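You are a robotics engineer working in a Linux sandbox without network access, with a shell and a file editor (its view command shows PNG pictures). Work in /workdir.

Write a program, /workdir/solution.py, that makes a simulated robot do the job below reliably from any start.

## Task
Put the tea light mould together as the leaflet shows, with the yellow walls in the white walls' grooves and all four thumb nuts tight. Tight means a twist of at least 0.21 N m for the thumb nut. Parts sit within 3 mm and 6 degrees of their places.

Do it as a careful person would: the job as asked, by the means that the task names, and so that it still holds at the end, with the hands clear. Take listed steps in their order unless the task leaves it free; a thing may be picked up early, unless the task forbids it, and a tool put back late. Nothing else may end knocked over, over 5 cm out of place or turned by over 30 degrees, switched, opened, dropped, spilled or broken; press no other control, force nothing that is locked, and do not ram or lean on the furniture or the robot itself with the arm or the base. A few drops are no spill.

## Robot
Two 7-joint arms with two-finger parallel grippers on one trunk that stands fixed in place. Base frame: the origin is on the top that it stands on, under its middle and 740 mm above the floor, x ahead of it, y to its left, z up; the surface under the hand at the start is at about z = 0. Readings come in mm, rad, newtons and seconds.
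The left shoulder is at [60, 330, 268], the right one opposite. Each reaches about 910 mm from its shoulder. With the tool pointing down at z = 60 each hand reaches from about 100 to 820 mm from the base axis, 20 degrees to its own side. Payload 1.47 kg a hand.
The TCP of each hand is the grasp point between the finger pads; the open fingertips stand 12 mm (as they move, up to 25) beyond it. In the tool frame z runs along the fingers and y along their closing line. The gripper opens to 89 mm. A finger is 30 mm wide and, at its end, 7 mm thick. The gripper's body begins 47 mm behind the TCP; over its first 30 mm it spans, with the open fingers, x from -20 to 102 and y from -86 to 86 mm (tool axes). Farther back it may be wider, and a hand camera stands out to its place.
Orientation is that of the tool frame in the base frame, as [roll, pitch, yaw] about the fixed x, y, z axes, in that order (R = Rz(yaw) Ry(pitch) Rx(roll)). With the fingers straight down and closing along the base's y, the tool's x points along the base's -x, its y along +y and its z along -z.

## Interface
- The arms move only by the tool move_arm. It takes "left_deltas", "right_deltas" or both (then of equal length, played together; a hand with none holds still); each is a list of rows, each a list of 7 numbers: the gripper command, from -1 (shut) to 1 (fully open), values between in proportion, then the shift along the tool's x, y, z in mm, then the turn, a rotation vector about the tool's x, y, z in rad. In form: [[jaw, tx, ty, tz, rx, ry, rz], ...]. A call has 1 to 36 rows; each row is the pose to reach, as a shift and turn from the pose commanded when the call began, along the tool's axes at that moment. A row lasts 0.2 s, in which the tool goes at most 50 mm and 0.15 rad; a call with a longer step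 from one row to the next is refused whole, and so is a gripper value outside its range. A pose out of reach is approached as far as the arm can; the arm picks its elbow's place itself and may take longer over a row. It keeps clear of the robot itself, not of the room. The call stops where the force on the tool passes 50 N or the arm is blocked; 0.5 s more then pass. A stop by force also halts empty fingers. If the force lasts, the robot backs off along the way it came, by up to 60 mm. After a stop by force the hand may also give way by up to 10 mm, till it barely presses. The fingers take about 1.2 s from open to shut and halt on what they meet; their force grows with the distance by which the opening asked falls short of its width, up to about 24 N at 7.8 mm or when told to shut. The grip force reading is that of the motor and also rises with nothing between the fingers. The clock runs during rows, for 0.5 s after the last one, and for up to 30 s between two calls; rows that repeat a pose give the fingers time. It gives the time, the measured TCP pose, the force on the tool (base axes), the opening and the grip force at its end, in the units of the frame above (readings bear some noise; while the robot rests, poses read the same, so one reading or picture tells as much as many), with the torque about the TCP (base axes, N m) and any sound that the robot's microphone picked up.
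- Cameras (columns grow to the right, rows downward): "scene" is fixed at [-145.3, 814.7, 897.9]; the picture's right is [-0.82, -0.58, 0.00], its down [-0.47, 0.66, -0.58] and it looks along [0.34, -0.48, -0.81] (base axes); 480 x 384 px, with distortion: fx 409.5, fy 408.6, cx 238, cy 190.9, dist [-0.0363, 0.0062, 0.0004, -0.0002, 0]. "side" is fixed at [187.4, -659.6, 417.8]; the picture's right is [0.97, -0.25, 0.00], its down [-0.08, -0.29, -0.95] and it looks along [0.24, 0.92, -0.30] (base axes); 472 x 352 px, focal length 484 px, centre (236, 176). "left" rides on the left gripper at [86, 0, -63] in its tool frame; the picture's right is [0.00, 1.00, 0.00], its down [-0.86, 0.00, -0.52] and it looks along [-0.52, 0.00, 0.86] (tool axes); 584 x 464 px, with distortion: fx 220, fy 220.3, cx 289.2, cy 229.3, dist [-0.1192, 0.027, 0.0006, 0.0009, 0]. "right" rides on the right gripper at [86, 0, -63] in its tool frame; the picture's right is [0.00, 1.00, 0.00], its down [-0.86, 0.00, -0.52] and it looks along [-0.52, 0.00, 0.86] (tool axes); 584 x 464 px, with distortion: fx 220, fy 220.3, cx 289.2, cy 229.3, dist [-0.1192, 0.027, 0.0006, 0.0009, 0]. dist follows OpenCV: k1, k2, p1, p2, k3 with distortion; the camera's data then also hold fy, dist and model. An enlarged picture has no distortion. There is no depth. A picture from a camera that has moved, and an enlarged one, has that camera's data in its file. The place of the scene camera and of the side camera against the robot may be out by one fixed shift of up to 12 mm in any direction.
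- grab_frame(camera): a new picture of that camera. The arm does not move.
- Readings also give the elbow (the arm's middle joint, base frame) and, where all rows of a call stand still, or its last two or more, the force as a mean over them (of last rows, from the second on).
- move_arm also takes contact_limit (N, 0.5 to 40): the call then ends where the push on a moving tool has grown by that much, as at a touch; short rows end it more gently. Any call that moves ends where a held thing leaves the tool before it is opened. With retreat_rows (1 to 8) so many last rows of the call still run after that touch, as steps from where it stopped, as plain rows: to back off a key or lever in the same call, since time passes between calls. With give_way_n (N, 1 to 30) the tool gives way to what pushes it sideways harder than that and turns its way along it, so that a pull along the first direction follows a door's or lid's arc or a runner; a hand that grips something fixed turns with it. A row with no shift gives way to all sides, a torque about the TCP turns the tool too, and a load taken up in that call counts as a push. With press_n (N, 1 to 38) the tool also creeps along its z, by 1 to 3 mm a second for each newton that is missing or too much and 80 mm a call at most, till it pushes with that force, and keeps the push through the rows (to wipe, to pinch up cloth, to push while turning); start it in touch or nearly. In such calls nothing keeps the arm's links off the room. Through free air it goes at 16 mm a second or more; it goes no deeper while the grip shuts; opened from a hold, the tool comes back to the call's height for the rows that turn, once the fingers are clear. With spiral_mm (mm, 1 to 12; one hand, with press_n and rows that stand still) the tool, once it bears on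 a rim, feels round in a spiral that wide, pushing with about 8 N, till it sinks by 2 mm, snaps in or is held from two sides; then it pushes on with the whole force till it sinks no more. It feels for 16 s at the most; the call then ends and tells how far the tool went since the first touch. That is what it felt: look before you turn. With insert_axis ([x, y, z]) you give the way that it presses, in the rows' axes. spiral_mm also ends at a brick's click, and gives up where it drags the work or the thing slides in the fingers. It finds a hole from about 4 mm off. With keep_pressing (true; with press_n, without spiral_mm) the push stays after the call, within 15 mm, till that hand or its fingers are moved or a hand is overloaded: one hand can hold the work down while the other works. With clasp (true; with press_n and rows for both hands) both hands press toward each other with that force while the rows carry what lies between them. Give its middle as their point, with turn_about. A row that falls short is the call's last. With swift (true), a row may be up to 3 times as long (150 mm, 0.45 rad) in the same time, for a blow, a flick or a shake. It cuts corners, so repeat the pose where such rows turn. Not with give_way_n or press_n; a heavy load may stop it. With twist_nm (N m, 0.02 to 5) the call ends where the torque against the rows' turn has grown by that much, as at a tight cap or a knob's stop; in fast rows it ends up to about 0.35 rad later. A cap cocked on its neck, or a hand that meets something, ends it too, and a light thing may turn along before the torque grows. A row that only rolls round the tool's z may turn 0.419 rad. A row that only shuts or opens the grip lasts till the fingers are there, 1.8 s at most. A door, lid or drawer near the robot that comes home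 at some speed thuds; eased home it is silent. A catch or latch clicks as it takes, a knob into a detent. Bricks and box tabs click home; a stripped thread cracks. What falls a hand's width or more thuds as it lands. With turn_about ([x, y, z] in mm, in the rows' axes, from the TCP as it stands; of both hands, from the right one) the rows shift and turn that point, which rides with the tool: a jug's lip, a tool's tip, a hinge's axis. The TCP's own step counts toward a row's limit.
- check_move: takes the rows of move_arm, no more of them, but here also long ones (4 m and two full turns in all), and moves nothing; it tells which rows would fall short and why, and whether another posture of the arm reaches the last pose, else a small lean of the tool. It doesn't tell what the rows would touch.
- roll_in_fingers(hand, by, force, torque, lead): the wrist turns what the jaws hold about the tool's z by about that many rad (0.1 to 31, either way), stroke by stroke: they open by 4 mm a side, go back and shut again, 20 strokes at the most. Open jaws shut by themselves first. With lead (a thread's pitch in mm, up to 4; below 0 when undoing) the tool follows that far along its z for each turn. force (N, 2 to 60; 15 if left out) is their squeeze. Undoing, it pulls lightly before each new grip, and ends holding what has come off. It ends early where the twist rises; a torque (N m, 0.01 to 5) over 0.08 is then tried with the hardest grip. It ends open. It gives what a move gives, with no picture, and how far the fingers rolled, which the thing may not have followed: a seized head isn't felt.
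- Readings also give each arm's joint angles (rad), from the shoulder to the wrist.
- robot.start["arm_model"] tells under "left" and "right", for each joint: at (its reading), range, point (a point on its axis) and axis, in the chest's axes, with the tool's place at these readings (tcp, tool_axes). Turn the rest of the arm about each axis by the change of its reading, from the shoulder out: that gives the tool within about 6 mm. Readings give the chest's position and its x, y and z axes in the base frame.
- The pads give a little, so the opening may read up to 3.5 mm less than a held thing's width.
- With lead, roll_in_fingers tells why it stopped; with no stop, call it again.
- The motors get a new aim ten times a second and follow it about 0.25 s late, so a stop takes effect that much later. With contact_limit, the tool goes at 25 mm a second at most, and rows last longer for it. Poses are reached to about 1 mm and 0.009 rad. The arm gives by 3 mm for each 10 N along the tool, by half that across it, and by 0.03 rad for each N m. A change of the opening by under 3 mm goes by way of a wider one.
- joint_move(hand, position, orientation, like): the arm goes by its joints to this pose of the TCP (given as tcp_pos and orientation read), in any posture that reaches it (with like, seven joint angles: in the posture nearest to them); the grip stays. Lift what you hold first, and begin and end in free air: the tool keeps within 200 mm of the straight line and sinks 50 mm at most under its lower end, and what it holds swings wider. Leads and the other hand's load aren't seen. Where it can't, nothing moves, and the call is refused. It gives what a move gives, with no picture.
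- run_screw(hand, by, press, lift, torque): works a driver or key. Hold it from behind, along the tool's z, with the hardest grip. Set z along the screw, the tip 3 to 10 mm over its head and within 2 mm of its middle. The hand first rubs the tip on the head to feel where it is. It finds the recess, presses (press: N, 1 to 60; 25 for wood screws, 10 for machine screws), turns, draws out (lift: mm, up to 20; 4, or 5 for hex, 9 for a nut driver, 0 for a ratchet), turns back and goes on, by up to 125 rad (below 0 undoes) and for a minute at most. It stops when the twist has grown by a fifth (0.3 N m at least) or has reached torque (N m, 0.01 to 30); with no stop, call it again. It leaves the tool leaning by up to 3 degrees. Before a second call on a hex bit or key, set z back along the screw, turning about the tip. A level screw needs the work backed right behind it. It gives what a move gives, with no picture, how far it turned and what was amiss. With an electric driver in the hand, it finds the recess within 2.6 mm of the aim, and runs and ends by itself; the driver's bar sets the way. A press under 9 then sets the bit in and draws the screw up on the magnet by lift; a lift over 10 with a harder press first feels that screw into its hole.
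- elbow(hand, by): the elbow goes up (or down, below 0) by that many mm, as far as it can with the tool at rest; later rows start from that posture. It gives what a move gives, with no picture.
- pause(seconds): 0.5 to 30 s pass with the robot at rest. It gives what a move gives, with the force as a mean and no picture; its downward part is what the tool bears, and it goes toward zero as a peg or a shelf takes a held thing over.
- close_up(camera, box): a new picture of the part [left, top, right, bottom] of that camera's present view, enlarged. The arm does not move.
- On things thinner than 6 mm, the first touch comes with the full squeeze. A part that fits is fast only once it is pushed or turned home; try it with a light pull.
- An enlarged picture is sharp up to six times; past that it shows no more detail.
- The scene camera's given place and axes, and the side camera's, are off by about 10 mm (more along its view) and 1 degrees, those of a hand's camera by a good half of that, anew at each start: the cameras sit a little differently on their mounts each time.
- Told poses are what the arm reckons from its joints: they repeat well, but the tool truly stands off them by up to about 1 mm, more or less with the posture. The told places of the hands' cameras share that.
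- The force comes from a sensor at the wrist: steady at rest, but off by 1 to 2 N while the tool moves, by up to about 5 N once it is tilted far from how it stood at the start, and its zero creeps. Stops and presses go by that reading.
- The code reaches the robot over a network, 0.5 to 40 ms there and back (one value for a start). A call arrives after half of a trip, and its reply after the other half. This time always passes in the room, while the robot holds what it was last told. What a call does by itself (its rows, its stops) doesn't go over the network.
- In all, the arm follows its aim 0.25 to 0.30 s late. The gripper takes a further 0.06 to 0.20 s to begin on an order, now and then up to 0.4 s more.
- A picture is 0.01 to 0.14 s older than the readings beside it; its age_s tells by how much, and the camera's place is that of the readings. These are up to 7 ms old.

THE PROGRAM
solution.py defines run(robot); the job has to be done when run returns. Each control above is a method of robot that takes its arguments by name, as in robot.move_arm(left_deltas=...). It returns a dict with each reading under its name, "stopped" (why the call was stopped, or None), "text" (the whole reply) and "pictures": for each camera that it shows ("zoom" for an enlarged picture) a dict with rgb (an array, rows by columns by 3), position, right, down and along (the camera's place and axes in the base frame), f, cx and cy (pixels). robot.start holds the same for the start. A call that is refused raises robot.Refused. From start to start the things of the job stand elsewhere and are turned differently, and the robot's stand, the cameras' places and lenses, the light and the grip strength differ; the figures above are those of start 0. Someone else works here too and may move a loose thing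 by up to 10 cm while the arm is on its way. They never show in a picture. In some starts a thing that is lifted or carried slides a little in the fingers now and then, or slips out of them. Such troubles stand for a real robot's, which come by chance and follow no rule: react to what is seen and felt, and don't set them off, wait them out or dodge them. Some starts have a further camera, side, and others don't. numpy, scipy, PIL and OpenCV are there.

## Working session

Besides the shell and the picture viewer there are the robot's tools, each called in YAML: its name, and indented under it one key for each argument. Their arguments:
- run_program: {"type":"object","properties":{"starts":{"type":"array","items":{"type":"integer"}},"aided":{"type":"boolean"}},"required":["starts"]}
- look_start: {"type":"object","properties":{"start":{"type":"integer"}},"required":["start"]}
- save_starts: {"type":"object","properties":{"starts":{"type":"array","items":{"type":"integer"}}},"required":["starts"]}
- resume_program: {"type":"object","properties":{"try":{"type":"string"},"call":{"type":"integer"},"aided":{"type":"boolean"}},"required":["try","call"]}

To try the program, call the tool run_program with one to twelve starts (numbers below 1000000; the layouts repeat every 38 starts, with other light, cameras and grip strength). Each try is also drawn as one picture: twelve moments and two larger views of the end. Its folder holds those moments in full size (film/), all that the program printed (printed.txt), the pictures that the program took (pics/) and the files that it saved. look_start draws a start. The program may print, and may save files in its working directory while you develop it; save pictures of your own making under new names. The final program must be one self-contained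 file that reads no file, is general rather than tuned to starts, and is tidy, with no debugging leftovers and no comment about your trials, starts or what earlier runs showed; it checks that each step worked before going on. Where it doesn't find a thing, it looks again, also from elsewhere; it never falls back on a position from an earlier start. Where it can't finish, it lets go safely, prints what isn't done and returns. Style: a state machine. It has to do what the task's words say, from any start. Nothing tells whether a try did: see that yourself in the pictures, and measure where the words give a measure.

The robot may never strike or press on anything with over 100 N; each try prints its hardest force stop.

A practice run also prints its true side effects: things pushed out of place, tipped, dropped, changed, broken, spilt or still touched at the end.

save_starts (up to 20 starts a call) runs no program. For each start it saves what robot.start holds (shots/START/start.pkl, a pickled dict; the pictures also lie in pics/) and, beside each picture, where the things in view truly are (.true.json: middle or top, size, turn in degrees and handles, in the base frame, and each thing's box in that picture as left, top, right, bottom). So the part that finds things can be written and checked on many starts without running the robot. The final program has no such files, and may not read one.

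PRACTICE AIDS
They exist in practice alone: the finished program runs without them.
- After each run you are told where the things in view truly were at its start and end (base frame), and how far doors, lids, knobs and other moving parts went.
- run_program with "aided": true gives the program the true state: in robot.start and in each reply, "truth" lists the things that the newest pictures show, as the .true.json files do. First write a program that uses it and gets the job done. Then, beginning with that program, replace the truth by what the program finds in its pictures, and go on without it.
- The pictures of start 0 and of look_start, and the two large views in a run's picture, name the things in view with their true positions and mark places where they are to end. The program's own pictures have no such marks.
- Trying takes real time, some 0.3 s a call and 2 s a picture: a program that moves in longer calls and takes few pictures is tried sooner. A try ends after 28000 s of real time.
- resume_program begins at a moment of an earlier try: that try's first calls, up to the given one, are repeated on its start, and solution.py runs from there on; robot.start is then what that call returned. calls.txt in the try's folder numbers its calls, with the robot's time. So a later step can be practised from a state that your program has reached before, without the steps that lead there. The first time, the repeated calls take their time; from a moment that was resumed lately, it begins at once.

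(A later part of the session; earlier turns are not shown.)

```bash
cd /workdir && cat src/f_plan.py
```

```text
# ----------------------------------------------------------------------------
# Planning: which hand, which hold, which seat, and by which way
# ----------------------------------------------------------------------------

CARRY_HEIGHT = 105.0        # of a carried part's underside: over the studs and nuts
HOVER = 95.0                # how far back from a hold the hand looks before it goes in
LEANS = (0.0, 0.25, -0.25, 0.5, -0.5, 0.75)
LEAN_RANGE = (-0.56, 1.6)   # farther back, the camera would meet the table
TWELFTHS = np.arange(24) * math.pi / 12
PAD_CORNERS = np.array([(x, 0, z) for x in (-15, 15) for z in (0, -36)])
PAD = np.array([(x, 0, z) for x in np.arange(-14.25, 15, 1.5) for z in np.arange(-0.75, -36, -1.5)])
PAD_CELL = 1.5 ** 2


class Hold:
    """A way to hold a part: the tool's pose in the part's frame, and the width between the fingers."""

    def __init__(self, tool, width, price):
        self.tool, self.width, self.price = tool, width, price

    @property
    def fingertips(self):
        return self.tool @ shift(z=fingertip(self.width))


@functools.lru_cache(maxsize=None)
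def seating_holds(kind):
    """The holds from which a part can go to its seat, the plainest first."""
    offsets = (0.0, 30.0, -30.0) if kind is LONG_WALL else (0.0,)
    sides = (0.0, math.pi) if kind is LONG_WALL else (0.0,)
    holds = []
    for lean, offset, side in itertools.product(LEANS[:1] if kind is NUT else LEANS, offsets, sides):
        height = kind.tip_height - kind.height / 2 + 8.0 * abs(math.sin(lean))
        tool = tool_pose(offset, 0, height, 0.0, lean) @ shift(7.0 * np.sign(lean), 0, -fingertip(kind.width))
        holds.append(Hold(turned(UP, side) @ tool, kind.width, 7 * abs(lean) ** 0.5 + abs(offset) / 8))
    return sorted(holds, key=lambda hold: hold.price)


def headroom(hand, hover):
    """How much higher the hand has to stop at first, so that its elbow is free to swing."""
    return 120.0 * (hand.stretch(hover) < FOLDED + 15)


def stand_offs(hand, tool):
    """The poses from which a tool pose is approached: a slanting hand or a folded arm first stops higher up."""
    hover = tool @ shift(z=-HOVER)
    rise = 80 * slant(tool) if slant(tool) > 0.55 else headroom(hand, hover)
    return [raised(hover, rise), hover] if rise else [hover]


def slant_price(tool):
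    """What the attitude of a tool pose counts against a hold; infinite if it is out of the question."""
    lean, side = math.atan2(tool[2, 0], -tool[2, 2]), abs(tool[2, 1])
    return 2 * lean ** 2 + 12 * side if LEAN_RANGE[0] < lean < LEAN_RANGE[1] and side < 0.6 else math.inf


def stance(kind, up):
    """The pose of a part that rests on the table with that direction of its own upward."""
    pose = tilted(np.eye(4), np.array(up), UP)
    return raised(pose, -kind.shape.bottom(pose))


@functools.lru_cache(maxsize=None)
def onward_holds(kind, up):
    """The best hold of each sort with which a part in that stance is turned further toward standing right."""
    best = {}
    for hold, next_up in turning_holds(kind, stance(kind, up), (0,), (0,)):
        level = abs(hold.tool[:3, 1] @ up) < 0.01
        if level and kind.regrips(next_up) < kind.regrips(up):
            best.setdefault((*hold.tool[:3, 1].round(2), *next_up.round(2)), hold)
    return list(best.values())[:8]


def turning_holds(kind, pose, offsets=(0, 1, -1, 2, -2, 3, -3), lifts=(0, 6, 14)):
    """Holds for a part as it lies, each with the direction in the part that is to be up when it is set down."""
    lying_up, holds = pose[2, :3], []
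    askew = angle_between(pose, levelled(kind, pose)) > 0.3
    bases = [turned(UP, turn) for turn in (TWELFTHS if kind.round else TWELFTHS[::6])]
    bases += [turned(X_AXIS, turn) for turn in (math.pi / 2, -math.pi / 2)]
    for basis, axis, sign in itertools.product(bases, (0, 2), (1, -1)):
        closing, up = basis[:3, 1], sign * basis[:3, axis]
        width, along = kind.size[np.abs(closing).argmax()], unit(np.cross(closing, lying_up))
        if width > FULL_OPENING - 8 or kind.regrips(up) > kind.regrips(lying_up) + askew:
            continue
        set_down = stance(kind, up)
        for angle in np.arange(48) * math.pi / 24:
            attitude = basis @ turned(Y_AXIS, angle)
            price = slant_price(pose @ attitude) + slant_price(set_down @ attitude) + 25 * kind.regrips(up)
            for offset, lift in itertools.product(offsets, lifts) if price < math.inf else ():
                tips = shift(*offset * kind.length / 8 * along + lift * lying_up) @ attitude @ shift(z=10)
                for way, margin in ((lying_up, 1.4), (up, -0.5 if kind is NUT else 1.6)):
                    lack = (kind.shape.corners @ way).min() + margin - (apply(tips, PAD_CORNERS) @ way).min()
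                    tips = shift(*max(lack, 0) * way) @ tips
                area = PAD_CELL * np.sum(kind.shape.depth(np.eye(4), apply(tips, PAD + (0, width / 2 - 0.6, 0))) < 0)
                if area > 25:
                    extra = 5 * kind.length / area + 1.5 * abs(offset) + lift / 6
                    holds.append((Hold(tips @ shift(z=-fingertip(width)), width, price + extra), up))
    return sorted(holds, key=lambda pair: pair[0].price)


class Station:
    """A tool pose at which a part is taken or left, with the opening of the fingers there."""

    def __init__(self, tool, opening, cost, seat=None):
        self.tool, self.opening, self.cost, self.seat = tool, opening, cost, seat


class Plan:
    def __init__(self, hand, part, hold, pick, place, plate):
        self.hand, self.part, self.width, self.pick = hand, part, hold.width, pick
        self.on_part = inverse(part.pose) @ pick.tool       # the tool in the frame of the lying part
        self.in_hand = inverse(hold.tool)                   # the held part in the tool's frame
        self.cost = (hold.price + pick.cost + place.cost + gap(pick.tool, place.tool) / 1000
                     + 0.1 * abs(hand.roll(pick.tool) - hand.roll(place.tool)) + 3 * (not hand.calibrated))
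        self.way_out = np.zeros(3)      # the shift before the part is lifted
        self.attempts = 0
        self.touched = False    # whether the fingers have come near the part
        self.aim_at(place, plate)

    def aim_at(self, place, plate):
        self.place = place
        self.target = inverse(plate) @ place.tool @ self.in_hand    # where the part goes, in the plate's frame

    @property
    def load(self):
        return self.part, self.in_hand

    def over(self, tool):
        """The tool pose raised so that the held part is at carrying height."""
        return raised(tool, max(CARRY_HEIGHT - self.part.kind.shape.bottom(tool @ self.in_hand), 0.0))

    def lifting(self, tool):
        clear = shift(*self.way_out) @ tool
        return [clear, self.over(clear)]

    def arrival(self, tool):
        """Where the hand comes to when it brings the part to a tool pose."""
        return raised(self.over(tool), headroom(self.hand, self.over(tool)))


class Planner:
    def __init__(self, world, hands):
        self.world, self.hands = world, hands
        self.spurned = []       # tool poses at which something went wrong

    # --- ways ---

    def room(self, hand, tool, opening, load=None, enough=16.0):
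        """The clearances of the arm, and of the gripper with its load: (part, pose in the tool's frame)."""
        movers, held = [(gripper(round(opening)), tool)], []
        if load is not None:
            movers.append((load[0].kind.shape, tool @ load[1]))
            held.append(load[0])
        return np.array([self.world.arm_clearance(hand.links(tool), held, enough),
                         self.world.clearance(movers, held, enough)])

    def ways(self, hand, start, start_roll, goal, opening, load=None):
        """Lists of poses from start to goal that stay in reach and clear of everything known."""
        at_ends = np.minimum(*(self.room(hand, pose, opening, load) for pose in (start, goal))) - (6.0, 1.0)
        limit = max(hand.stretch_strain(start), hand.stretch_strain(goal)) + 3
        untried = list(itertools.product((0.0, 70.0, 170.0, 260.0), (False, True)))
        for needed in (at_ends, np.minimum(at_ends, 7.0)):
            for style in list(untried):
                poses = hand.sweep(start, start_roll, goal, *style)
                halfway = [between(a, b, 0.5) for a, b in zip(poses, poses[1:])]
                if all(hand.stretch_strain(pose) <= limit and all(self.room(hand, pose, opening, load) >= needed)
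                       for pose in poses + halfway):
                    untried.remove(style)
                    yield poses

    def ways_out(self, plan):
        """Shifts to make before the part is lifted straight up: none, unless something overhangs it."""
        def movers(way):
            stops = [way / 2] * int(way.any()) + [way + by * UP for by in (10, 25, 40)]
            return [(shape, shift(*stop) @ plan.pick.tool @ place) for stop in stops
                    for shape, place in ((gripper(round(plan.width)), np.eye(4)), (plan.part.kind.shape, plan.in_hand))]

        ways = [np.zeros(3), 3 * UP - HOVER * plan.pick.tool[:3, 2]]
        if any(separation(*mover, *thing, 4.0) < 4 for mover in movers(ways[0]) for thing in self.world.scenery):
            ways += [way for far in (15, 35, 60) for way in ring(far, 3)]
            ways.sort(key=lambda way: -self.world.clearance(movers(way), [plan.part], 4.0))
        return ways[:1] + [way for way in ways[1:3] if self.world.clearance(movers(way), [plan.part], 1.0) > 0]

    def rehearse(self, plan):
        """The station of the plan that the arm cannot get to, or None if it can go through all of it."""
        hand, pick, place = plan.hand, plan.pick.tool, plan.place.tool
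        if hand.stretch_strain(pick) and abs(hand.opening - plan.pick.opening) > 1:
            hand.grip(plan.pick.opening)        # the robot checks a move with the fingers as they stand
        first, *lower = stand_offs(hand, pick)
        picking = thinned(hand.sweep(hand.aim, hand.present_roll(), first, round_shoulder=True), 11) + lower + [pick]
        if plan.part.seat is not None:
            return None if hand.can_follow(picking) else plan.pick
        for way in self.ways_out(plan):
            plan.way_out = way
            if hand.can_follow(picking + plan.lifting(pick)):
                break
        else:
            return plan.pick
        picking += plan.lifting(pick)
        over = plan.arrival(place)
        across = next(self.ways(hand, picking[-1], hand.roll(picking[-1]), over, plan.width, plan.load), None)
        placing = [place] + stand_offs(hand, place)[:1]
        return None if across and hand.can_follow(picking + thinned(across, 16) + placing) else plan.place

    def viewpoints(self, hand, spot, roll, heights):
        """A few tool poses at that roll from which the camera has a plate-sized spot in sight, the best first."""
        away = spot[:2, 3] - hand.shoulder[:2]
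        bearing, distance = math.atan2(away[1], away[0]), np.linalg.norm(away)
        rim = apply(spot, ring(1.0, MAT_TOP, 12) * (125, 70, 1))
        aside, options = upright(0, 0, 0, bearing + roll)[:2, 1] * 55, []
        for back, lean, height in itertools.product((0, 60, -60, 130, -130, 220, -220), (0.0, 0.35, -0.35), heights):
            tool = tool_pose(*hand.shoulder[:2] + unit(away) * (distance - back) + aside, height, bearing + roll, lean)
            camera, fingers = tool @ hand.mount, gripper(round(hand.opening), False)
            seen = hand.lens.shows(apply(inverse(camera), rim), 15) & ~fingers.hides(tool, camera[:3, 3], rim, 3)
            safe = height >= 300 or self.world.floor.margin([tool[:3, 3], camera[:3, 3]]).min() > 0
            safe = safe and hand.strain(tool) < 4 and all(self.room(hand, tool, hand.opening, None, 25) >= 24)
            if safe and seen.mean() > 0.5:
                price = hand.strain(tool) + abs(back) / 100 + 2 * abs(lean) + height / 25 - 6 * seen.mean()
                options.append((price, tool))
        return [tool for _, tool in sorted(options, key=lambda option: option[0])[:3]]

    # --- stations ---

    @staticmethod
    def effort(hand, tool):
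        """What it takes of the arm to come to a tool pose and to rise from it."""
        strain = max(map(hand.strain, [tool, raised(tool, 90)] + stand_offs(hand, tool)))
        return strain + (0.15 + 0.8 * slant(tool) ** 4) * abs(hand.roll(tool))

    def station(self, hand, part, tool, width, seat=None, placing=False):
        """The station at a tool pose, or None if the arm does not reach it or the gripper does not fit."""
        ways_out = [tool @ shift(z=-HOVER)] + [raised(tool, 70)] * placing
        stops = [tool] + ways_out + stand_offs(hand, tool)[:-1]
        cost = self.effort(hand, tool)
        if cost == math.inf or gripper(round(width)).bottom(tool) < 0.5:
            return None
        cost += 4 * sum(gap(tool, bad) < 25 and angle_between(tool, bad) < 0.4 for bad in self.spurned)
        poses = stops + [between(tool, way_out, 0.3) for way_out in ways_out]
        stations = []
        for play, price in ((16, 0.0), (10, 1.0), (6, 3.0), (3.5, 8.0)):
            opening = min(width + play, FULL_OPENING)
            room = self.world.clearance([(gripper(round(opening)), pose) for pose in poses], [part], 8.0)
            if room > 0.7:
                stations.append(Station(tool, opening, cost + price + (8.0 - room) ** 2 / 10, seat))
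            if room > 5 or room < -7:
                break
        if not stations:
            return None
        station = min(stations, key=lambda s: s.cost)
        room = self.world.arm_clearance(np.vstack([hand.links(pose) for pose in stops[:2]]), [part], 40.0)
        station.cost += (40.0 - room) ** 2 / 250
        if part.kind is NUT and (seat is not None or part.seat is not None):
            station.cost += (15.0 - self.room_to_turn(hand, tool)) / 3
        return station if room > 5 else None

    def room_to_turn(self, hand, tool):
        """The gripper's clearance from the robot and the scenery while it tightens a nut from that pose."""
        first = min(0.0, hand.roll(tool) - STROKE - LEAST_ROLL)
        movers = [(gripper(42), tool @ turned(UP, first + turn)) for turn in np.linspace(0, STROKE, 6)]
        return self.world.clearance(movers, [PLATE, *self.world.parts], 15.0)

    def picks(self, hand, part, hold, turns):
        """The stations at which a part can be taken; those from which it is hard to see cost more."""
        stations = [self.station(hand, part, part.pose @ turned(UP, turn) @ hold.tool, hold.width) for turn in turns]
        stations = [s for s in stations if s]
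        for station in stations if part.seat is None else ():
            eyes = [(station.tool @ shift(z=-back) @ hand.mount)[:3, 3] for back in (0, HOVER)]
            station.cost += 12 * max(0.0, max(self.world.hidden_share(part, eye) for eye in eyes) - 0.2)
        return stations

    def seat_places(self, hand, part, hold):
        kind, stations = part.kind, []
        for seat, turn in itertools.product(self.world.open_seats(kind), kind.turns):
            tool = self.world.plate @ kind.seats[seat] @ turned(UP, turn) @ hold.tool
            stations.append(self.station(hand, part, tool, hold.width, seat, True))
        return [s for s in stations if s]

    def free_spots(self, part, count=6):
        """Open places on the table where the hands work well, with their price; the best, well apart."""
        grid = np.array(list(itertools.product(range(180, 520, 20), range(-260, 660, 20), [10.0])))
        room = np.min([shape.depth(pose, grid) for shape, pose in self.world.things(part)]
                      + [self.world.floor.margin(grid) - 20], axis=0)
        wanted = max(part.kind.length / 2 + 40, 110)
        prices = np.maximum(wanted - room, 0) / 12 + np.linalg.norm(grid - part.pose[:3, 3], axis=1) / 800
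        for hand in self.hands:
            near_plate = gap(shift(*hand.shoulder), self.world.plate) < 500
            prices += [min(hand.stretch_strain(tool_pose(x, y, 30, 0)), 1.0 + 3 * near_plate) for x, y, _ in grid]
        spots = []
        for i in np.argsort(prices):
            if room[i] > 30 and len(spots) < count and all(math.dist(grid[i, :2], s[1:]) > 70 for s in spots):
                spots.append((prices[i], *grid[i, :2]))
        return spots

    def table_places(self, hand, part, hold, up, spots, count=5):
        """The best stations that leave the part on the table with that direction of its own upward."""
        kind, resting = part.kind, stance(part.kind, up)
        resting = raised(resting, max(0.0, 1.6 - apply(resting @ hold.fingertips, PAD_CORNERS)[:, 2].min()))
        stations = []
        for (price, x, y), turn in itertools.product(spots, TWELFTHS[::2]):
            pose = upright(x, y, 0, turn) @ resting
            room = min(self.world.clearance([(kind.shape, pose)], [part], 35.0),
                       self.world.floor.margin(apply(pose, kind.shape.corners)).min() - 20)
            station = room > 10 and self.station(hand, part, pose @ hold.tool, hold.width, placing=True)
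            if station:
                station.cost += price + (35 - room) / 8
                stations.append(station)
        stations.sort(key=lambda s: s.cost)
        if kind.regrips(up):
            del stations[6 * count:]
            for station in stations:
                pose = station.tool @ inverse(hold.tool)
                onward = [self.station(each, part, pose @ other.tool, other.width)
                          for other in onward_holds(kind, tuple(up.round(6))) for each in self.hands]
                station.cost += min((s.cost for s in onward if s), default=20.0)
        return sorted(stations, key=lambda s: s.cost)[:count]

    # --- plans ---

    def combine(self, hand, part, hold, picks, places):
        return [Plan(hand, part, hold, pick, place, self.world.plate) for pick in picks for place in places]

    def direct_plans(self, part):
        """Plans that take an upright part straight to a seat."""
        plans = []
        for hold, hand in itertools.product(seating_holds(part.kind) if part.upright else (), self.hands):
            if len(plans) > 3 and hold.price + 3 * (not hand.calibrated) > min(plan.cost for plan in plans) + 1:
                continue
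            picks = self.picks(hand, part, hold, part.kind.turns)
            plans += self.combine(hand, part, hold, picks, self.seat_places(hand, part, hold) if picks else [])
        return plans

    def shunt_plans(self, part, batch=50):
        """Batches of plans that set the part down in a better place or a better way up, to be gripped anew."""
        if part.kind.round and abs(part.pose[2, 2]) < 0.999:
            part.pose = part.pose @ turned(UP, math.atan2(part.pose[2, 1], part.pose[2, 0]))
        options = [(self.effort(hand, part.pose @ hold.tool), hand, hold, up)
                   for hold, up in turning_holds(part.kind, part.pose) for hand in self.hands]
        plans, spots, settled = [], self.free_spots(part), set()
        for effort, hand, hold, up in sorted(options, key=lambda option: option[0] + option[2].price):
            attitude = (hand, *up.round(2), *hold.tool[:3, :3].round(2).flat)
            picks = effort < math.inf and attitude not in settled and self.picks(hand, part, hold, [0.0])
            if picks and separation(gripper(round(hold.width + 5)), hold.tool, part.kind.shape, np.eye(4), 2.0) > 0.5:
                places = self.table_places(hand, part, hold, up, spots)
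                plans += self.combine(hand, part, hold, picks, places)
                if places and picks[0].cost < effort + 2:
                    settled.add(attitude)
            if len(plans) > batch:
                yield plans
                plans = []
        yield plans

    def tightening_plans(self, nut):
        hold = seating_holds(NUT)[0]
        return [Plan(hand, nut, hold, pick, pick, self.world.plate)
                for hand in self.hands for pick in self.picks(hand, nut, hold, NUT.turns)]

    def places_for_load(self, plan, to_seat):
        """Where the part that is in the hand can go, the best first."""
        hand, part, hold = plan.hand, plan.part, Hold(inverse(plan.in_hand), plan.width, 0.0)
        places = self.seat_places(hand, part, hold) if to_seat else []
        spots = self.free_spots(part)
        ups = [sign * axis for axis in np.eye(3) for sign in (1, -1)]
        for up in sorted(ups, key=part.kind.regrips):
            if not places and slant_price(stance(part.kind, up) @ hold.tool) < math.inf:
                places = self.table_places(hand, part, hold, up, spots, 12)
        return sorted(places, key=lambda s: s.cost + 0.1 * abs(hand.roll(s.tool) - hand.present_roll()))


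def thinned(poses, count):
    return [poses[int(i)] for i in np.linspace(len(poses) - 1, 0, min(count, len(poses)), endpoint=False)[::-1]]
```

```bash
cd /workdir && cat src/0_head.py src/a_geometry.py src/b_parts.py
```

```text
"""Puts the tea light mould together: cores, long walls, short walls, clamp bars, thumb nuts.

The hand cameras find everything by fitting models of the parts to edges in the pictures.  A state
machine takes one part at a time from the table to its seat and checks each step by sight and feel.
Lengths are in millimetres, angles in radians.
"""

import functools
import itertools
import math

import cv2
import numpy as np
from scipy.optimize import least_squares
from scipy.spatial import ConvexHull
from scipy.spatial.transform import Rotation

# What a surface looks like.  HOLE marks the rim of a hole, which is darker inside.
BLUE, PINK, YELLOW, PALE, DARK, METAL, NOT_TABLE, HOLE = range(8)
COLOURED = (BLUE, PINK, YELLOW, PALE)       # without bare metal, whose glints make false edges


# ----------------------------------------------------------------------------
# Rigid transforms (4 x 4 matrices, millimetres)
# ----------------------------------------------------------------------------

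X_AXIS, Y_AXIS, UP = np.eye(3)


def frame(rotation=None, origin=(0, 0, 0)):
    pose = np.eye(4)
    if rotation is not None:
        pose[:3, :3] = rotation
    pose[:3, 3] = origin
    return pose


def shift(x=0.0, y=0.0, z=0.0):
    return frame(None, (x, y, z))


def upright(x, y, z, yaw=0.0):
    c, s = math.cos(yaw), math.sin(yaw)
    return frame([[c, -s, 0], [s, c, 0], [0, 0, 1]], (x, y, z))


def nudge(step):
    """The transform of a shift (step[:3]) and a rotation vector (step[3:6])."""
    return frame(cv2.Rodrigues(np.asarray(step[3:6], float))[0], step[:3])


def turned(axis, angle):
    return frame(cv2.Rodrigues(axis * angle)[0])


def inverse(pose):
    return frame(pose[:3, :3].T, -pose[:3, :3].T @ pose[:3, 3])


def apply(pose, points):
    return np.asarray(points, float) @ pose[:3, :3].T + pose[:3, 3]


def turn_of(pose):
    return Rotation.from_matrix(pose[:3, :3]).as_rotvec()


def angle_between(a, b):
    return float(np.linalg.norm(turn_of(inverse(a) @ b)))


def tilted(pose, old, new):
    """The pose turned about its own origin, the short way, so that direction `old` becomes `new`."""
    axis = np.cross(old, new)
    sine = np.linalg.norm(axis)
    turn = turned(axis / sine if sine > 1e-9 else Y_AXIS, math.atan2(sine, old @ new))
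    return frame((turn @ pose)[:3, :3], pose[:3, 3])


def raised(pose, by):
    return shift(z=by) @ pose


def yaw_of(pose):
    return math.atan2(pose[1, 0], pose[0, 0])


def on_table(pose):
    return upright(*pose[:2, 3], 0, yaw_of(pose))


def wrap(angle, period=2 * math.pi):
    return (angle + period / 2) % period - period / 2


def unit(vectors):
    return vectors / np.maximum(np.linalg.norm(vectors, axis=-1, keepdims=True), 1e-12)


def cross(a, b):
    return np.array([a[1] * b[2] - a[2] * b[1], a[2] * b[0] - a[0] * b[2], a[0] * b[1] - a[1] * b[0]])


def square_to(axis, vector):
    """The direction of that part of the vector which is at right angles to the axis."""
    rest = vector - (vector @ axis) * axis
    return rest / max(math.sqrt(rest @ rest), 1e-12)


def gap(a, b):
    """Horizontal distance between two poses."""
    return float(np.linalg.norm(a[:2, 3] - b[:2, 3]))


# ----------------------------------------------------------------------------
# Shapes: convex solids that hide things, and the edges that a camera can see
# ----------------------------------------------------------------------------


def rectangle(length, width):
    return np.array([[1, -1], [1, 1], [-1, 1], [-1, -1]]) * (length / 2, width / 2)


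def polygon(radius, sides, centre=(0, 0), phase=0.0):
    angles = phase + np.arange(sides) * 2 * math.pi / sides
    return np.c_[np.cos(angles), np.sin(angles)] * radius + centre


class Shape:
    """Edge samples carry the normals of the two faces that meet there and the tint of the solid."""

    def __init__(self, *tints):
        self.tints = tints          # those for which the whole shape can be mistaken
        self.solids = []
        self.corners = np.zeros((0, 3))
        self._samples = []
        self._hulls = []

    def edge(self, a, b, face1, face2, tint, step, bevel=0.0, outline_only=False):
        a, b = np.asarray(a, float), np.asarray(b, float)
        count = max(1, int(round(np.linalg.norm(b - a) / step)))
        for part in (np.arange(count) + 0.5) / count:
            self._samples.append([*(a + (b - a) * part), *unit(b - a), *face1, *face2,
                                  tint, bevel, outline_only])

    def solid(self, points):
        points = np.asarray(points, float)
        self._hulls.append(ConvexHull(points))
        self.solids.append(np.unique(self._hulls[-1].equations.round(5), axis=0))
        self.corners = np.vstack([self.corners, points])
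        return self

    def post(self, centre, radius, low, high):
        return self.solid([[*p, z] for p in polygon(radius * 1.03, 12, centre) for z in (low, high)])

    def block(self, x, y, z):
        return self.solid(list(itertools.product(x, y, z)))

    def prism(self, outline, low, high, tint, step=4.0, bevel=0.0, smooth=False):
        """An upright prism; with a bevel, the outline and heights are those of its inner core."""
        outline = np.asarray(outline, float)
        ahead = np.roll(outline, -1, axis=0)
        along = unit(ahead - outline)
        sides = np.c_[along[:, 1], -along[:, 0], np.zeros(len(outline))]
        for i, (a, b) in enumerate(zip(outline, ahead)):
            self.edge([*a, high], [*b, high], UP, sides[i], tint, step, bevel)
            self.edge([*a, low], [*b, low], -UP, sides[i], tint, step, bevel)
            if np.cross(sides[i - 1], sides[i])[2] > 0:
                self.edge([*a, low], [*a, high], sides[i - 1], sides[i], tint, step, bevel, smooth)
        outer = outline + bevel * (sides + np.roll(sides, 1, axis=0))[:, :2]
        return self.solid([[*p, z] for p in outer for z in (low - bevel, high + bevel)])

    def hole(self, centre, radius, height, facing=1):
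        for way in polygon(1.0, 16):
            point, along = np.r_[centre + radius * way, height], np.array([-way[1], way[0], 0])
            self.edge(point - 0.01 * along, point + 0.01 * along, facing * UP, np.r_[-way, 0], HOLE, 1.0)
        return self

    def add(self, other, pose):
        for hull in other._hulls:
            self.solid(apply(pose, hull.points))
        vectors = other.samples[:, :12].reshape(-1, 4, 3) @ pose[:3, :3].T
        vectors[:, 0] += pose[:3, 3]
        self._samples += np.c_[vectors.reshape(-1, 12), other.samples[:, 12:]].tolist()
        return self

    def bottom(self, pose):
        return apply(pose, self.corners)[:, 2].min()

    def samples(self):
        return np.array(self._samples, float)

    def skin(self):
        """Points along the edges of the solids, for measuring clearances."""
        points = [self.corners]
        for hull in self._hulls:
            for face, beside in enumerate(hull.neighbors):
                for k, other in enumerate(beside):
                    if other > face and hull.equations[face, :3] @ hull.equations[other, :3] < 0.999:
                        a, b = hull.points[np.delete(hull.simplices[face], k)]
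                        points.append(np.linspace(a, b, 2 + int(np.linalg.norm(b - a) / 7))[1:-1])
        return np.vstack(points)

    def ball(self):
        middle = (self.corners.min(axis=0) + self.corners.max(axis=0)) / 2
        return middle, np.linalg.norm(self.corners - middle, axis=1).max()

    def first_hit(self, pose, eye, points, margin=0.0):
        """At what fraction of the way from the eye to each point the shape is met; 1 where it is not."""
        back = inverse(pose)
        start, rays = apply(back, eye), apply(back, points) - apply(back, eye)
        middle, radius = self.ball
        near = np.linalg.norm(np.cross(unit(rays), middle - start), axis=1) < radius + 2 * abs(margin)
        rays, hits = rays[near], np.ones(len(rays))
        for planes in self.solids if len(rays) else ():
            room = margin - planes[:, 3] - planes[:, :3] @ start
            rate = rays @ planes[:, :3].T
            with np.errstate(divide="ignore", invalid="ignore"):
                crossing = room / rate
            enter = np.maximum(np.where(rate < 0, crossing, 0.0).max(axis=1), 0.0)
            leave = np.where(rate >= 0, crossing, 1.0).min(axis=1)
            hits[near] = np.minimum(hits[near], np.where(enter < leave, enter, 1.0))
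        return hits

    def hides(self, pose, eye, points, margin=0.0):
        return self.first_hit(pose, eye, points, margin) < 1

    def depth(self, pose, points):
        """Roughly how far each point is outside the shape (negative inside)."""
        local = apply(inverse(pose), points)
        return np.min([(local @ p[:, :3].T + p[:, 3]).max(axis=1) for p in self.solids], axis=0)

    def visible_edges(self, pose, eye, others=()):
        """Edge points, tangents and outward normals (own frame), tints, and which are outlines."""
        table = self.samples
        own_eye = apply(inverse(pose), eye)
        sight = unit(own_eye - table[:, 0:3])
        front1 = np.sum(sight * table[:, 6:9], axis=1)
        front2 = np.sum(sight * table[:, 9:12], axis=1)
        outline = (front1 > 0) != (front2 > 0)
        crease = (front1 > 0.08) & (front2 > 0.08) & (table[:, 14] == 0)
        rim = table[:, 12] == HOLE
        keep = np.where(rim, front1 > 0.2, outline | crease)
        table, sight, outline, rim = table[keep], sight[keep], outline[keep], rim[keep]
        middle = unit(table[:, 6:9] + table[:, 9:12])
        across = unit(np.cross(table[:, 3:6], sight))
        across *= np.where(np.sum(across * middle, axis=1) < 0, -1.0, 1.0)[:, None]
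        outward = np.where(rim[:, None], table[:, 9:12], np.where(outline[:, None], across, middle))
        points = table[:, 0:3] + outward * table[:, 13:14]
        clear = np.where(rim[:, None], table[:, 6:9], outward) * (0.3 + 0.5 * table[:, 13:14])
        seen = ~self.hides(np.eye(4), own_eye, points + clear)
        for shape, place, margin in others:
            seen &= ~shape.hides(place, eye, apply(pose, points), margin)
        tints = table[:, 12].astype(int)
        return points[seen], table[seen, 3:6], outward[seen], tints[seen], (outline | rim)[seen]


def separation(shape, pose, other, place, enough):
    """A lower bound on the distance between two shapes, worked out only up to `enough`."""
    nearest = enough
    for (one, at), (two, to) in itertools.permutations([(shape, pose), (other, place)]):
        middle, radius = two.ball
        if np.linalg.norm(apply(to, middle) - apply(at, one.ball[0])) > radius + one.ball[1] + enough:
            break
        points = apply(inverse(to) @ at, one.skin)
        inside = (points > two.corners.min(axis=0) - enough) & (points < two.corners.max(axis=0) + enough)
        points = points[inside.all(axis=1)]
        if len(points):
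            nearest = min(nearest, two.depth(np.eye(4), points).min())
    return nearest


# ----------------------------------------------------------------------------
# The kit, the other things on the table, and the gripper
# ----------------------------------------------------------------------------

PLATE_TOP, MAT_TOP, PIN_TOP, STUD_TOP = 14.0, 20.0, 27.0, 77.0
STUD_X, STUD_Y, PIN_X, GROOVE_X = 92.0, 38.0, 34.0, 77.0
WALL_TOP = MAT_TOP + 40.0
BAR_TOP = WALL_TOP + 8.0
STUDS = [(i * STUD_X, j * STUD_Y) for i, j in ((1, 1), (-1, -1), (1, -1), (-1, 1))]
REST_TOP = 12.0
THREAD_PITCH, THREAD_LENGTH = 1.0, 6.0      # how far a nut goes in one turn, and in all


def plate_shape():
    shape = Shape(METAL, PALE).prism(rectangle(248.4, 138.4), 0.8, PLATE_TOP - 0.8, METAL, 6.0, bevel=0.8)
    shape.prism(rectangle(231.0, 111.0), PLATE_TOP + 0.5, MAT_TOP - 0.5, BLUE, 4.0, bevel=0.5)
    for stud in STUDS:
        shape.prism(polygon(2.85, 20, stud), MAT_TOP, STUD_TOP - 0.7, METAL, 5.0, smooth=True)
    for side in (1, -1):
        shape.post((side * PIN_X, 0), 3.0, MAT_TOP, PIN_TOP)
    return shape


def core_shape():
    shape = Shape(PINK).prism(polygon(19.5, 40), -9, 9, PINK, 3.0, bevel=0.5, smooth=True)
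    return shape.hole((0, 0), 3.3, -9.5, -1)


def long_wall_shape():
    """The grooves are on the +y side."""
    outline = [(110, -10), (110, 10)]
    for x in (GROOVE_X, -GROOVE_X):
        outline += [(x + 6.8, 10), (x + 6.8, 5.2), (x - 6.8, 5.2), (x - 6.8, 10)]
    shape = Shape(PALE, METAL).prism(outline + [(-110, 10), (-110, -10)], -20, 20, PALE, 4.0)
    for x, side in itertools.product((STUD_X, -STUD_X), (1, -1)):
        shape.hole((x, 0), 3.7, 20 * side, side)
    return shape


def short_wall_shape():
    return Shape(YELLOW).prism(rectangle(62.6, 9.6), -18.8, 18.8, YELLOW, 2.5, bevel=1.2)


def bar_shape():
    shape = Shape(METAL, PALE).prism(rectangle(104, 36), -4, 4, METAL, 3.0)
    for x, side in itertools.product((STUD_Y, -STUD_Y), (1, -1)):
        shape.hole((x, 0), 3.7, 4 * side, side)
    return shape


def nut_shape():
    """A knob on a narrow brass hub."""
    shape = Shape(DARK).prism(polygon(13.7, 36), -3.5, 7.5, DARK, 3.0, smooth=True).post((0, 0), 7, -7.5, -3.5)
    return shape.hole((0, 0), 3.1, 7.5)


def leaflet_shape():
    """A board that leans away along +x from its foot at x = 0."""
    shape, top = Shape(PALE, METAL, DARK, YELLOW), np.array([160.0, 0, 265])
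    front = unit(np.array([-265.0, 0, 160]))
    shape.edge((0, -210, 0), (0, 210, 0), front, -UP, PALE, 10.0)
    for side in (1, -1):
        shape.edge((0, 210 * side, 0), top + (0, 210 * side, 0), front, (0, side, 0), PALE, 10.0)
    return shape.solid([(x, y, z) for x, z in ((0, 0), (160, 265), (193, 0)) for y in (210, -210)])


class Mark:
    """A feature that tells which way round a part is: its points differ in colour from plain ones."""

    def __init__(self, points, plain, facing, channels):
        self.points, self.plain = np.array(points, float), np.array(plain, float)
        self.facing, self.channels = facing, channels


def ring(radius, height, count=8):
    return np.c_[polygon(radius, count), np.full(count, height)]


GROOVE_MARKS = [Mark([(x + dx, 7.6, 20 * side) for dx in (-3, 0, 3)],
                     [(x + dx, 7.6, 20 * side) for dx in (-13, 14, -18)], side * UP, (2, 2, 1))
                for x in (GROOVE_X, -GROOVE_X) for side in (1, -1)]
HOLE_MARKS = [Mark(ring(1.0, -9.5, 4), ring(9.0, -9.5), -UP, (0, 0, 1))]
HUB_MARKS = [Mark(ring(5.3, -7.5), ring(11.5, -3.5), -UP, (0, 1, 0))] + [
    Mark([7 * way - 5.5 * UP], [13.7 * way + 2 * UP], way, (0, 1, 0)) for way in ring(1, 0)]


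class Kind:
    """A kind of part.  Its frame is at its middle, z up, and the fingers close along its y to seat it."""

    def __init__(self, name, shape, size, seats, entry, guided, tip_height, symmetry, marks=()):
        self.name, self.shape, self.tint, self.seats = name, shape, shape.tints[0], seats
        self.size = np.array(size, float)
        self.length, self.width, self.height = size
        self.entry = entry              # height at which its underside first meets the mould
        self.guided = guided            # height over its seat from which it can be pressed home without jamming
        self.tip_height = tip_height    # of the fingertips over its underside
        self.round = symmetry is None
        self.turns = np.arange(24) * math.pi / 12 if self.round else symmetry   # about z, leaving it the same
        self.marks = marks
        self.edges = shape.samples[shape.samples[:, 12] == self.tint]
        body = shift(z=self.edges[:, 2].mean())
        self.flip = body @ turned(Y_AXIS if self.round else UP, math.pi) @ inverse(body)    # only marks show it

    @property
    def outline(self):
        return polygon(self.width / 2, 16) if self.round else rectangle(self.length, self.width)

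    def regrips(self, up):
        """How often a part that lies with this direction of its own upward has to be turned to stand right."""
        axis = np.abs(up).argmax()
        if axis == 2:
            return 2 if self.round and up[2] < 0 else 0
        return 2 if axis == 1 and self.length > FULL_OPENING else 1


PLATE = plate_shape()
PLATE_BODY = Shape().block((-116, 116), (-56, 56), (0, MAT_TOP))     # without the studs and pins that go into parts
CORE = Kind("mould core", core_shape(), (40, 40, 19), [upright(s * PIN_X, 0, MAT_TOP + 9.5) for s in (1, -1)],
            PIN_TOP, 6.0, 3.5, None, HOLE_MARKS)
LONG_WALL = Kind("long wall", long_wall_shape(), (220, 20, 40),
                 [upright(0, -STUD_Y, MAT_TOP + 20), upright(0, STUD_Y, MAT_TOP + 20, math.pi)],
                 STUD_TOP, 9.0, 21.0, (0,), GROOVE_MARKS)
SHORT_WALL = Kind("short wall", short_wall_shape(), (65, 12, 40),
                  [upright(s * GROOVE_X, 0, MAT_TOP + 20, math.pi / 2) for s in (1, -1)],
                  WALL_TOP, 39.0, 21.0, (0, math.pi))
BAR = Kind("clamp bar", bar_shape(), (104, 36, 8),
           [upright(s * STUD_X, 0, WALL_TOP + 4, math.pi / 2) for s in (1, -1)],
           STUD_TOP, 7.0, 1.5, (0, math.pi))
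NUT = Kind("thumb nut", nut_shape(), (27.4, 27.4, 15), [upright(x, y, BAR_TOP + 7.5) for x, y in STUDS],
           STUD_TOP, 12.0, 3.5, None, HUB_MARKS)
LEAFLET_ORDER = (CORE, LONG_WALL, SHORT_WALL, BAR, NUT)

LEAFLET = leaflet_shape()
CLOCK = Shape(DARK, PALE, METAL).prism(polygon(110, 48), 40, 52, NOT_TABLE, 15.0, smooth=True).post((0, 0), 71, 0, 40)
BAR_REST = (Shape(YELLOW, PINK).block((17, 27), (-60, 60), (0, REST_TOP)).block((-27, -17), (-60, 60), (0, REST_TOP))
            .block((-17, 17), (-5, 5), (0, 5)))
ARM_BASE = (Shape(PALE, METAL).post((0, 0), 65, 0, 12).post((0, 0), 49, 0, 160).post((0, 0), 85, 160, 340)
            .block((-110, 0), (-35, 35), (0, 60)))
BASE_ZONE = Shape().solid([(*p, z) for p in polygon(77, 24) for z in (0, 40)])    # the robot lets no finger in here
TRUNK = (Shape(DARK, PALE, METAL).post((0, 0), 52, 0, 75).block((-115, 68), (-30, 30), (70, 105))
         .solid([(x + dx, y, z) for x, z in ((0, 100), (-110, 760)) for dx in (-25, 25) for y in (-25, 25)]))

FULL_OPENING = 89.0


def fingertip(opening):
    """How far the fingertips stand beyond the TCP; they swing out on links as they close."""
    return math.sqrt(54.7 ** 2 - (opening / 2 - 9) ** 2) - 29.7


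@functools.lru_cache(maxsize=None)
def gripper(opening, with_camera=True):
    shape, half, tip = Shape(), opening / 2, fingertip(opening)
    for s in (1, -1):
        shape.block((-15.3, 15.3), (s * half, s * (half + 7.5)), (tip - 39, tip))
        shape.block((-9.5, 9.5), (s * half, s * (half + 14)), (tip - 40, tip - 9))
        shape.block((-14, 14), (s * min(half, 25), s * (half + 18)), (-47, tip - 36))
        links = ((half + 5, tip - 40), (half + 18, tip - 40), (min(half + 49, 88), tip - 58),
                 (min(half + 49, 88), tip - 76), (45, -85))
        shape.solid([(x, s * y, z) for x in (-8, 8) for y, z in links])
    shape.solid([(s * x, y, z) for s in (1, -1) for x, z in ((24, -43), (34, -140)) for y in (-50, 50)])
    if with_camera:
        shape.block((-52, -25), (-18, 18), (-108, -68)).block((60, 106), (-24, 24), (-95, -52))
        shape.post((0, 0), 50, -300, -140)
    return shape
```

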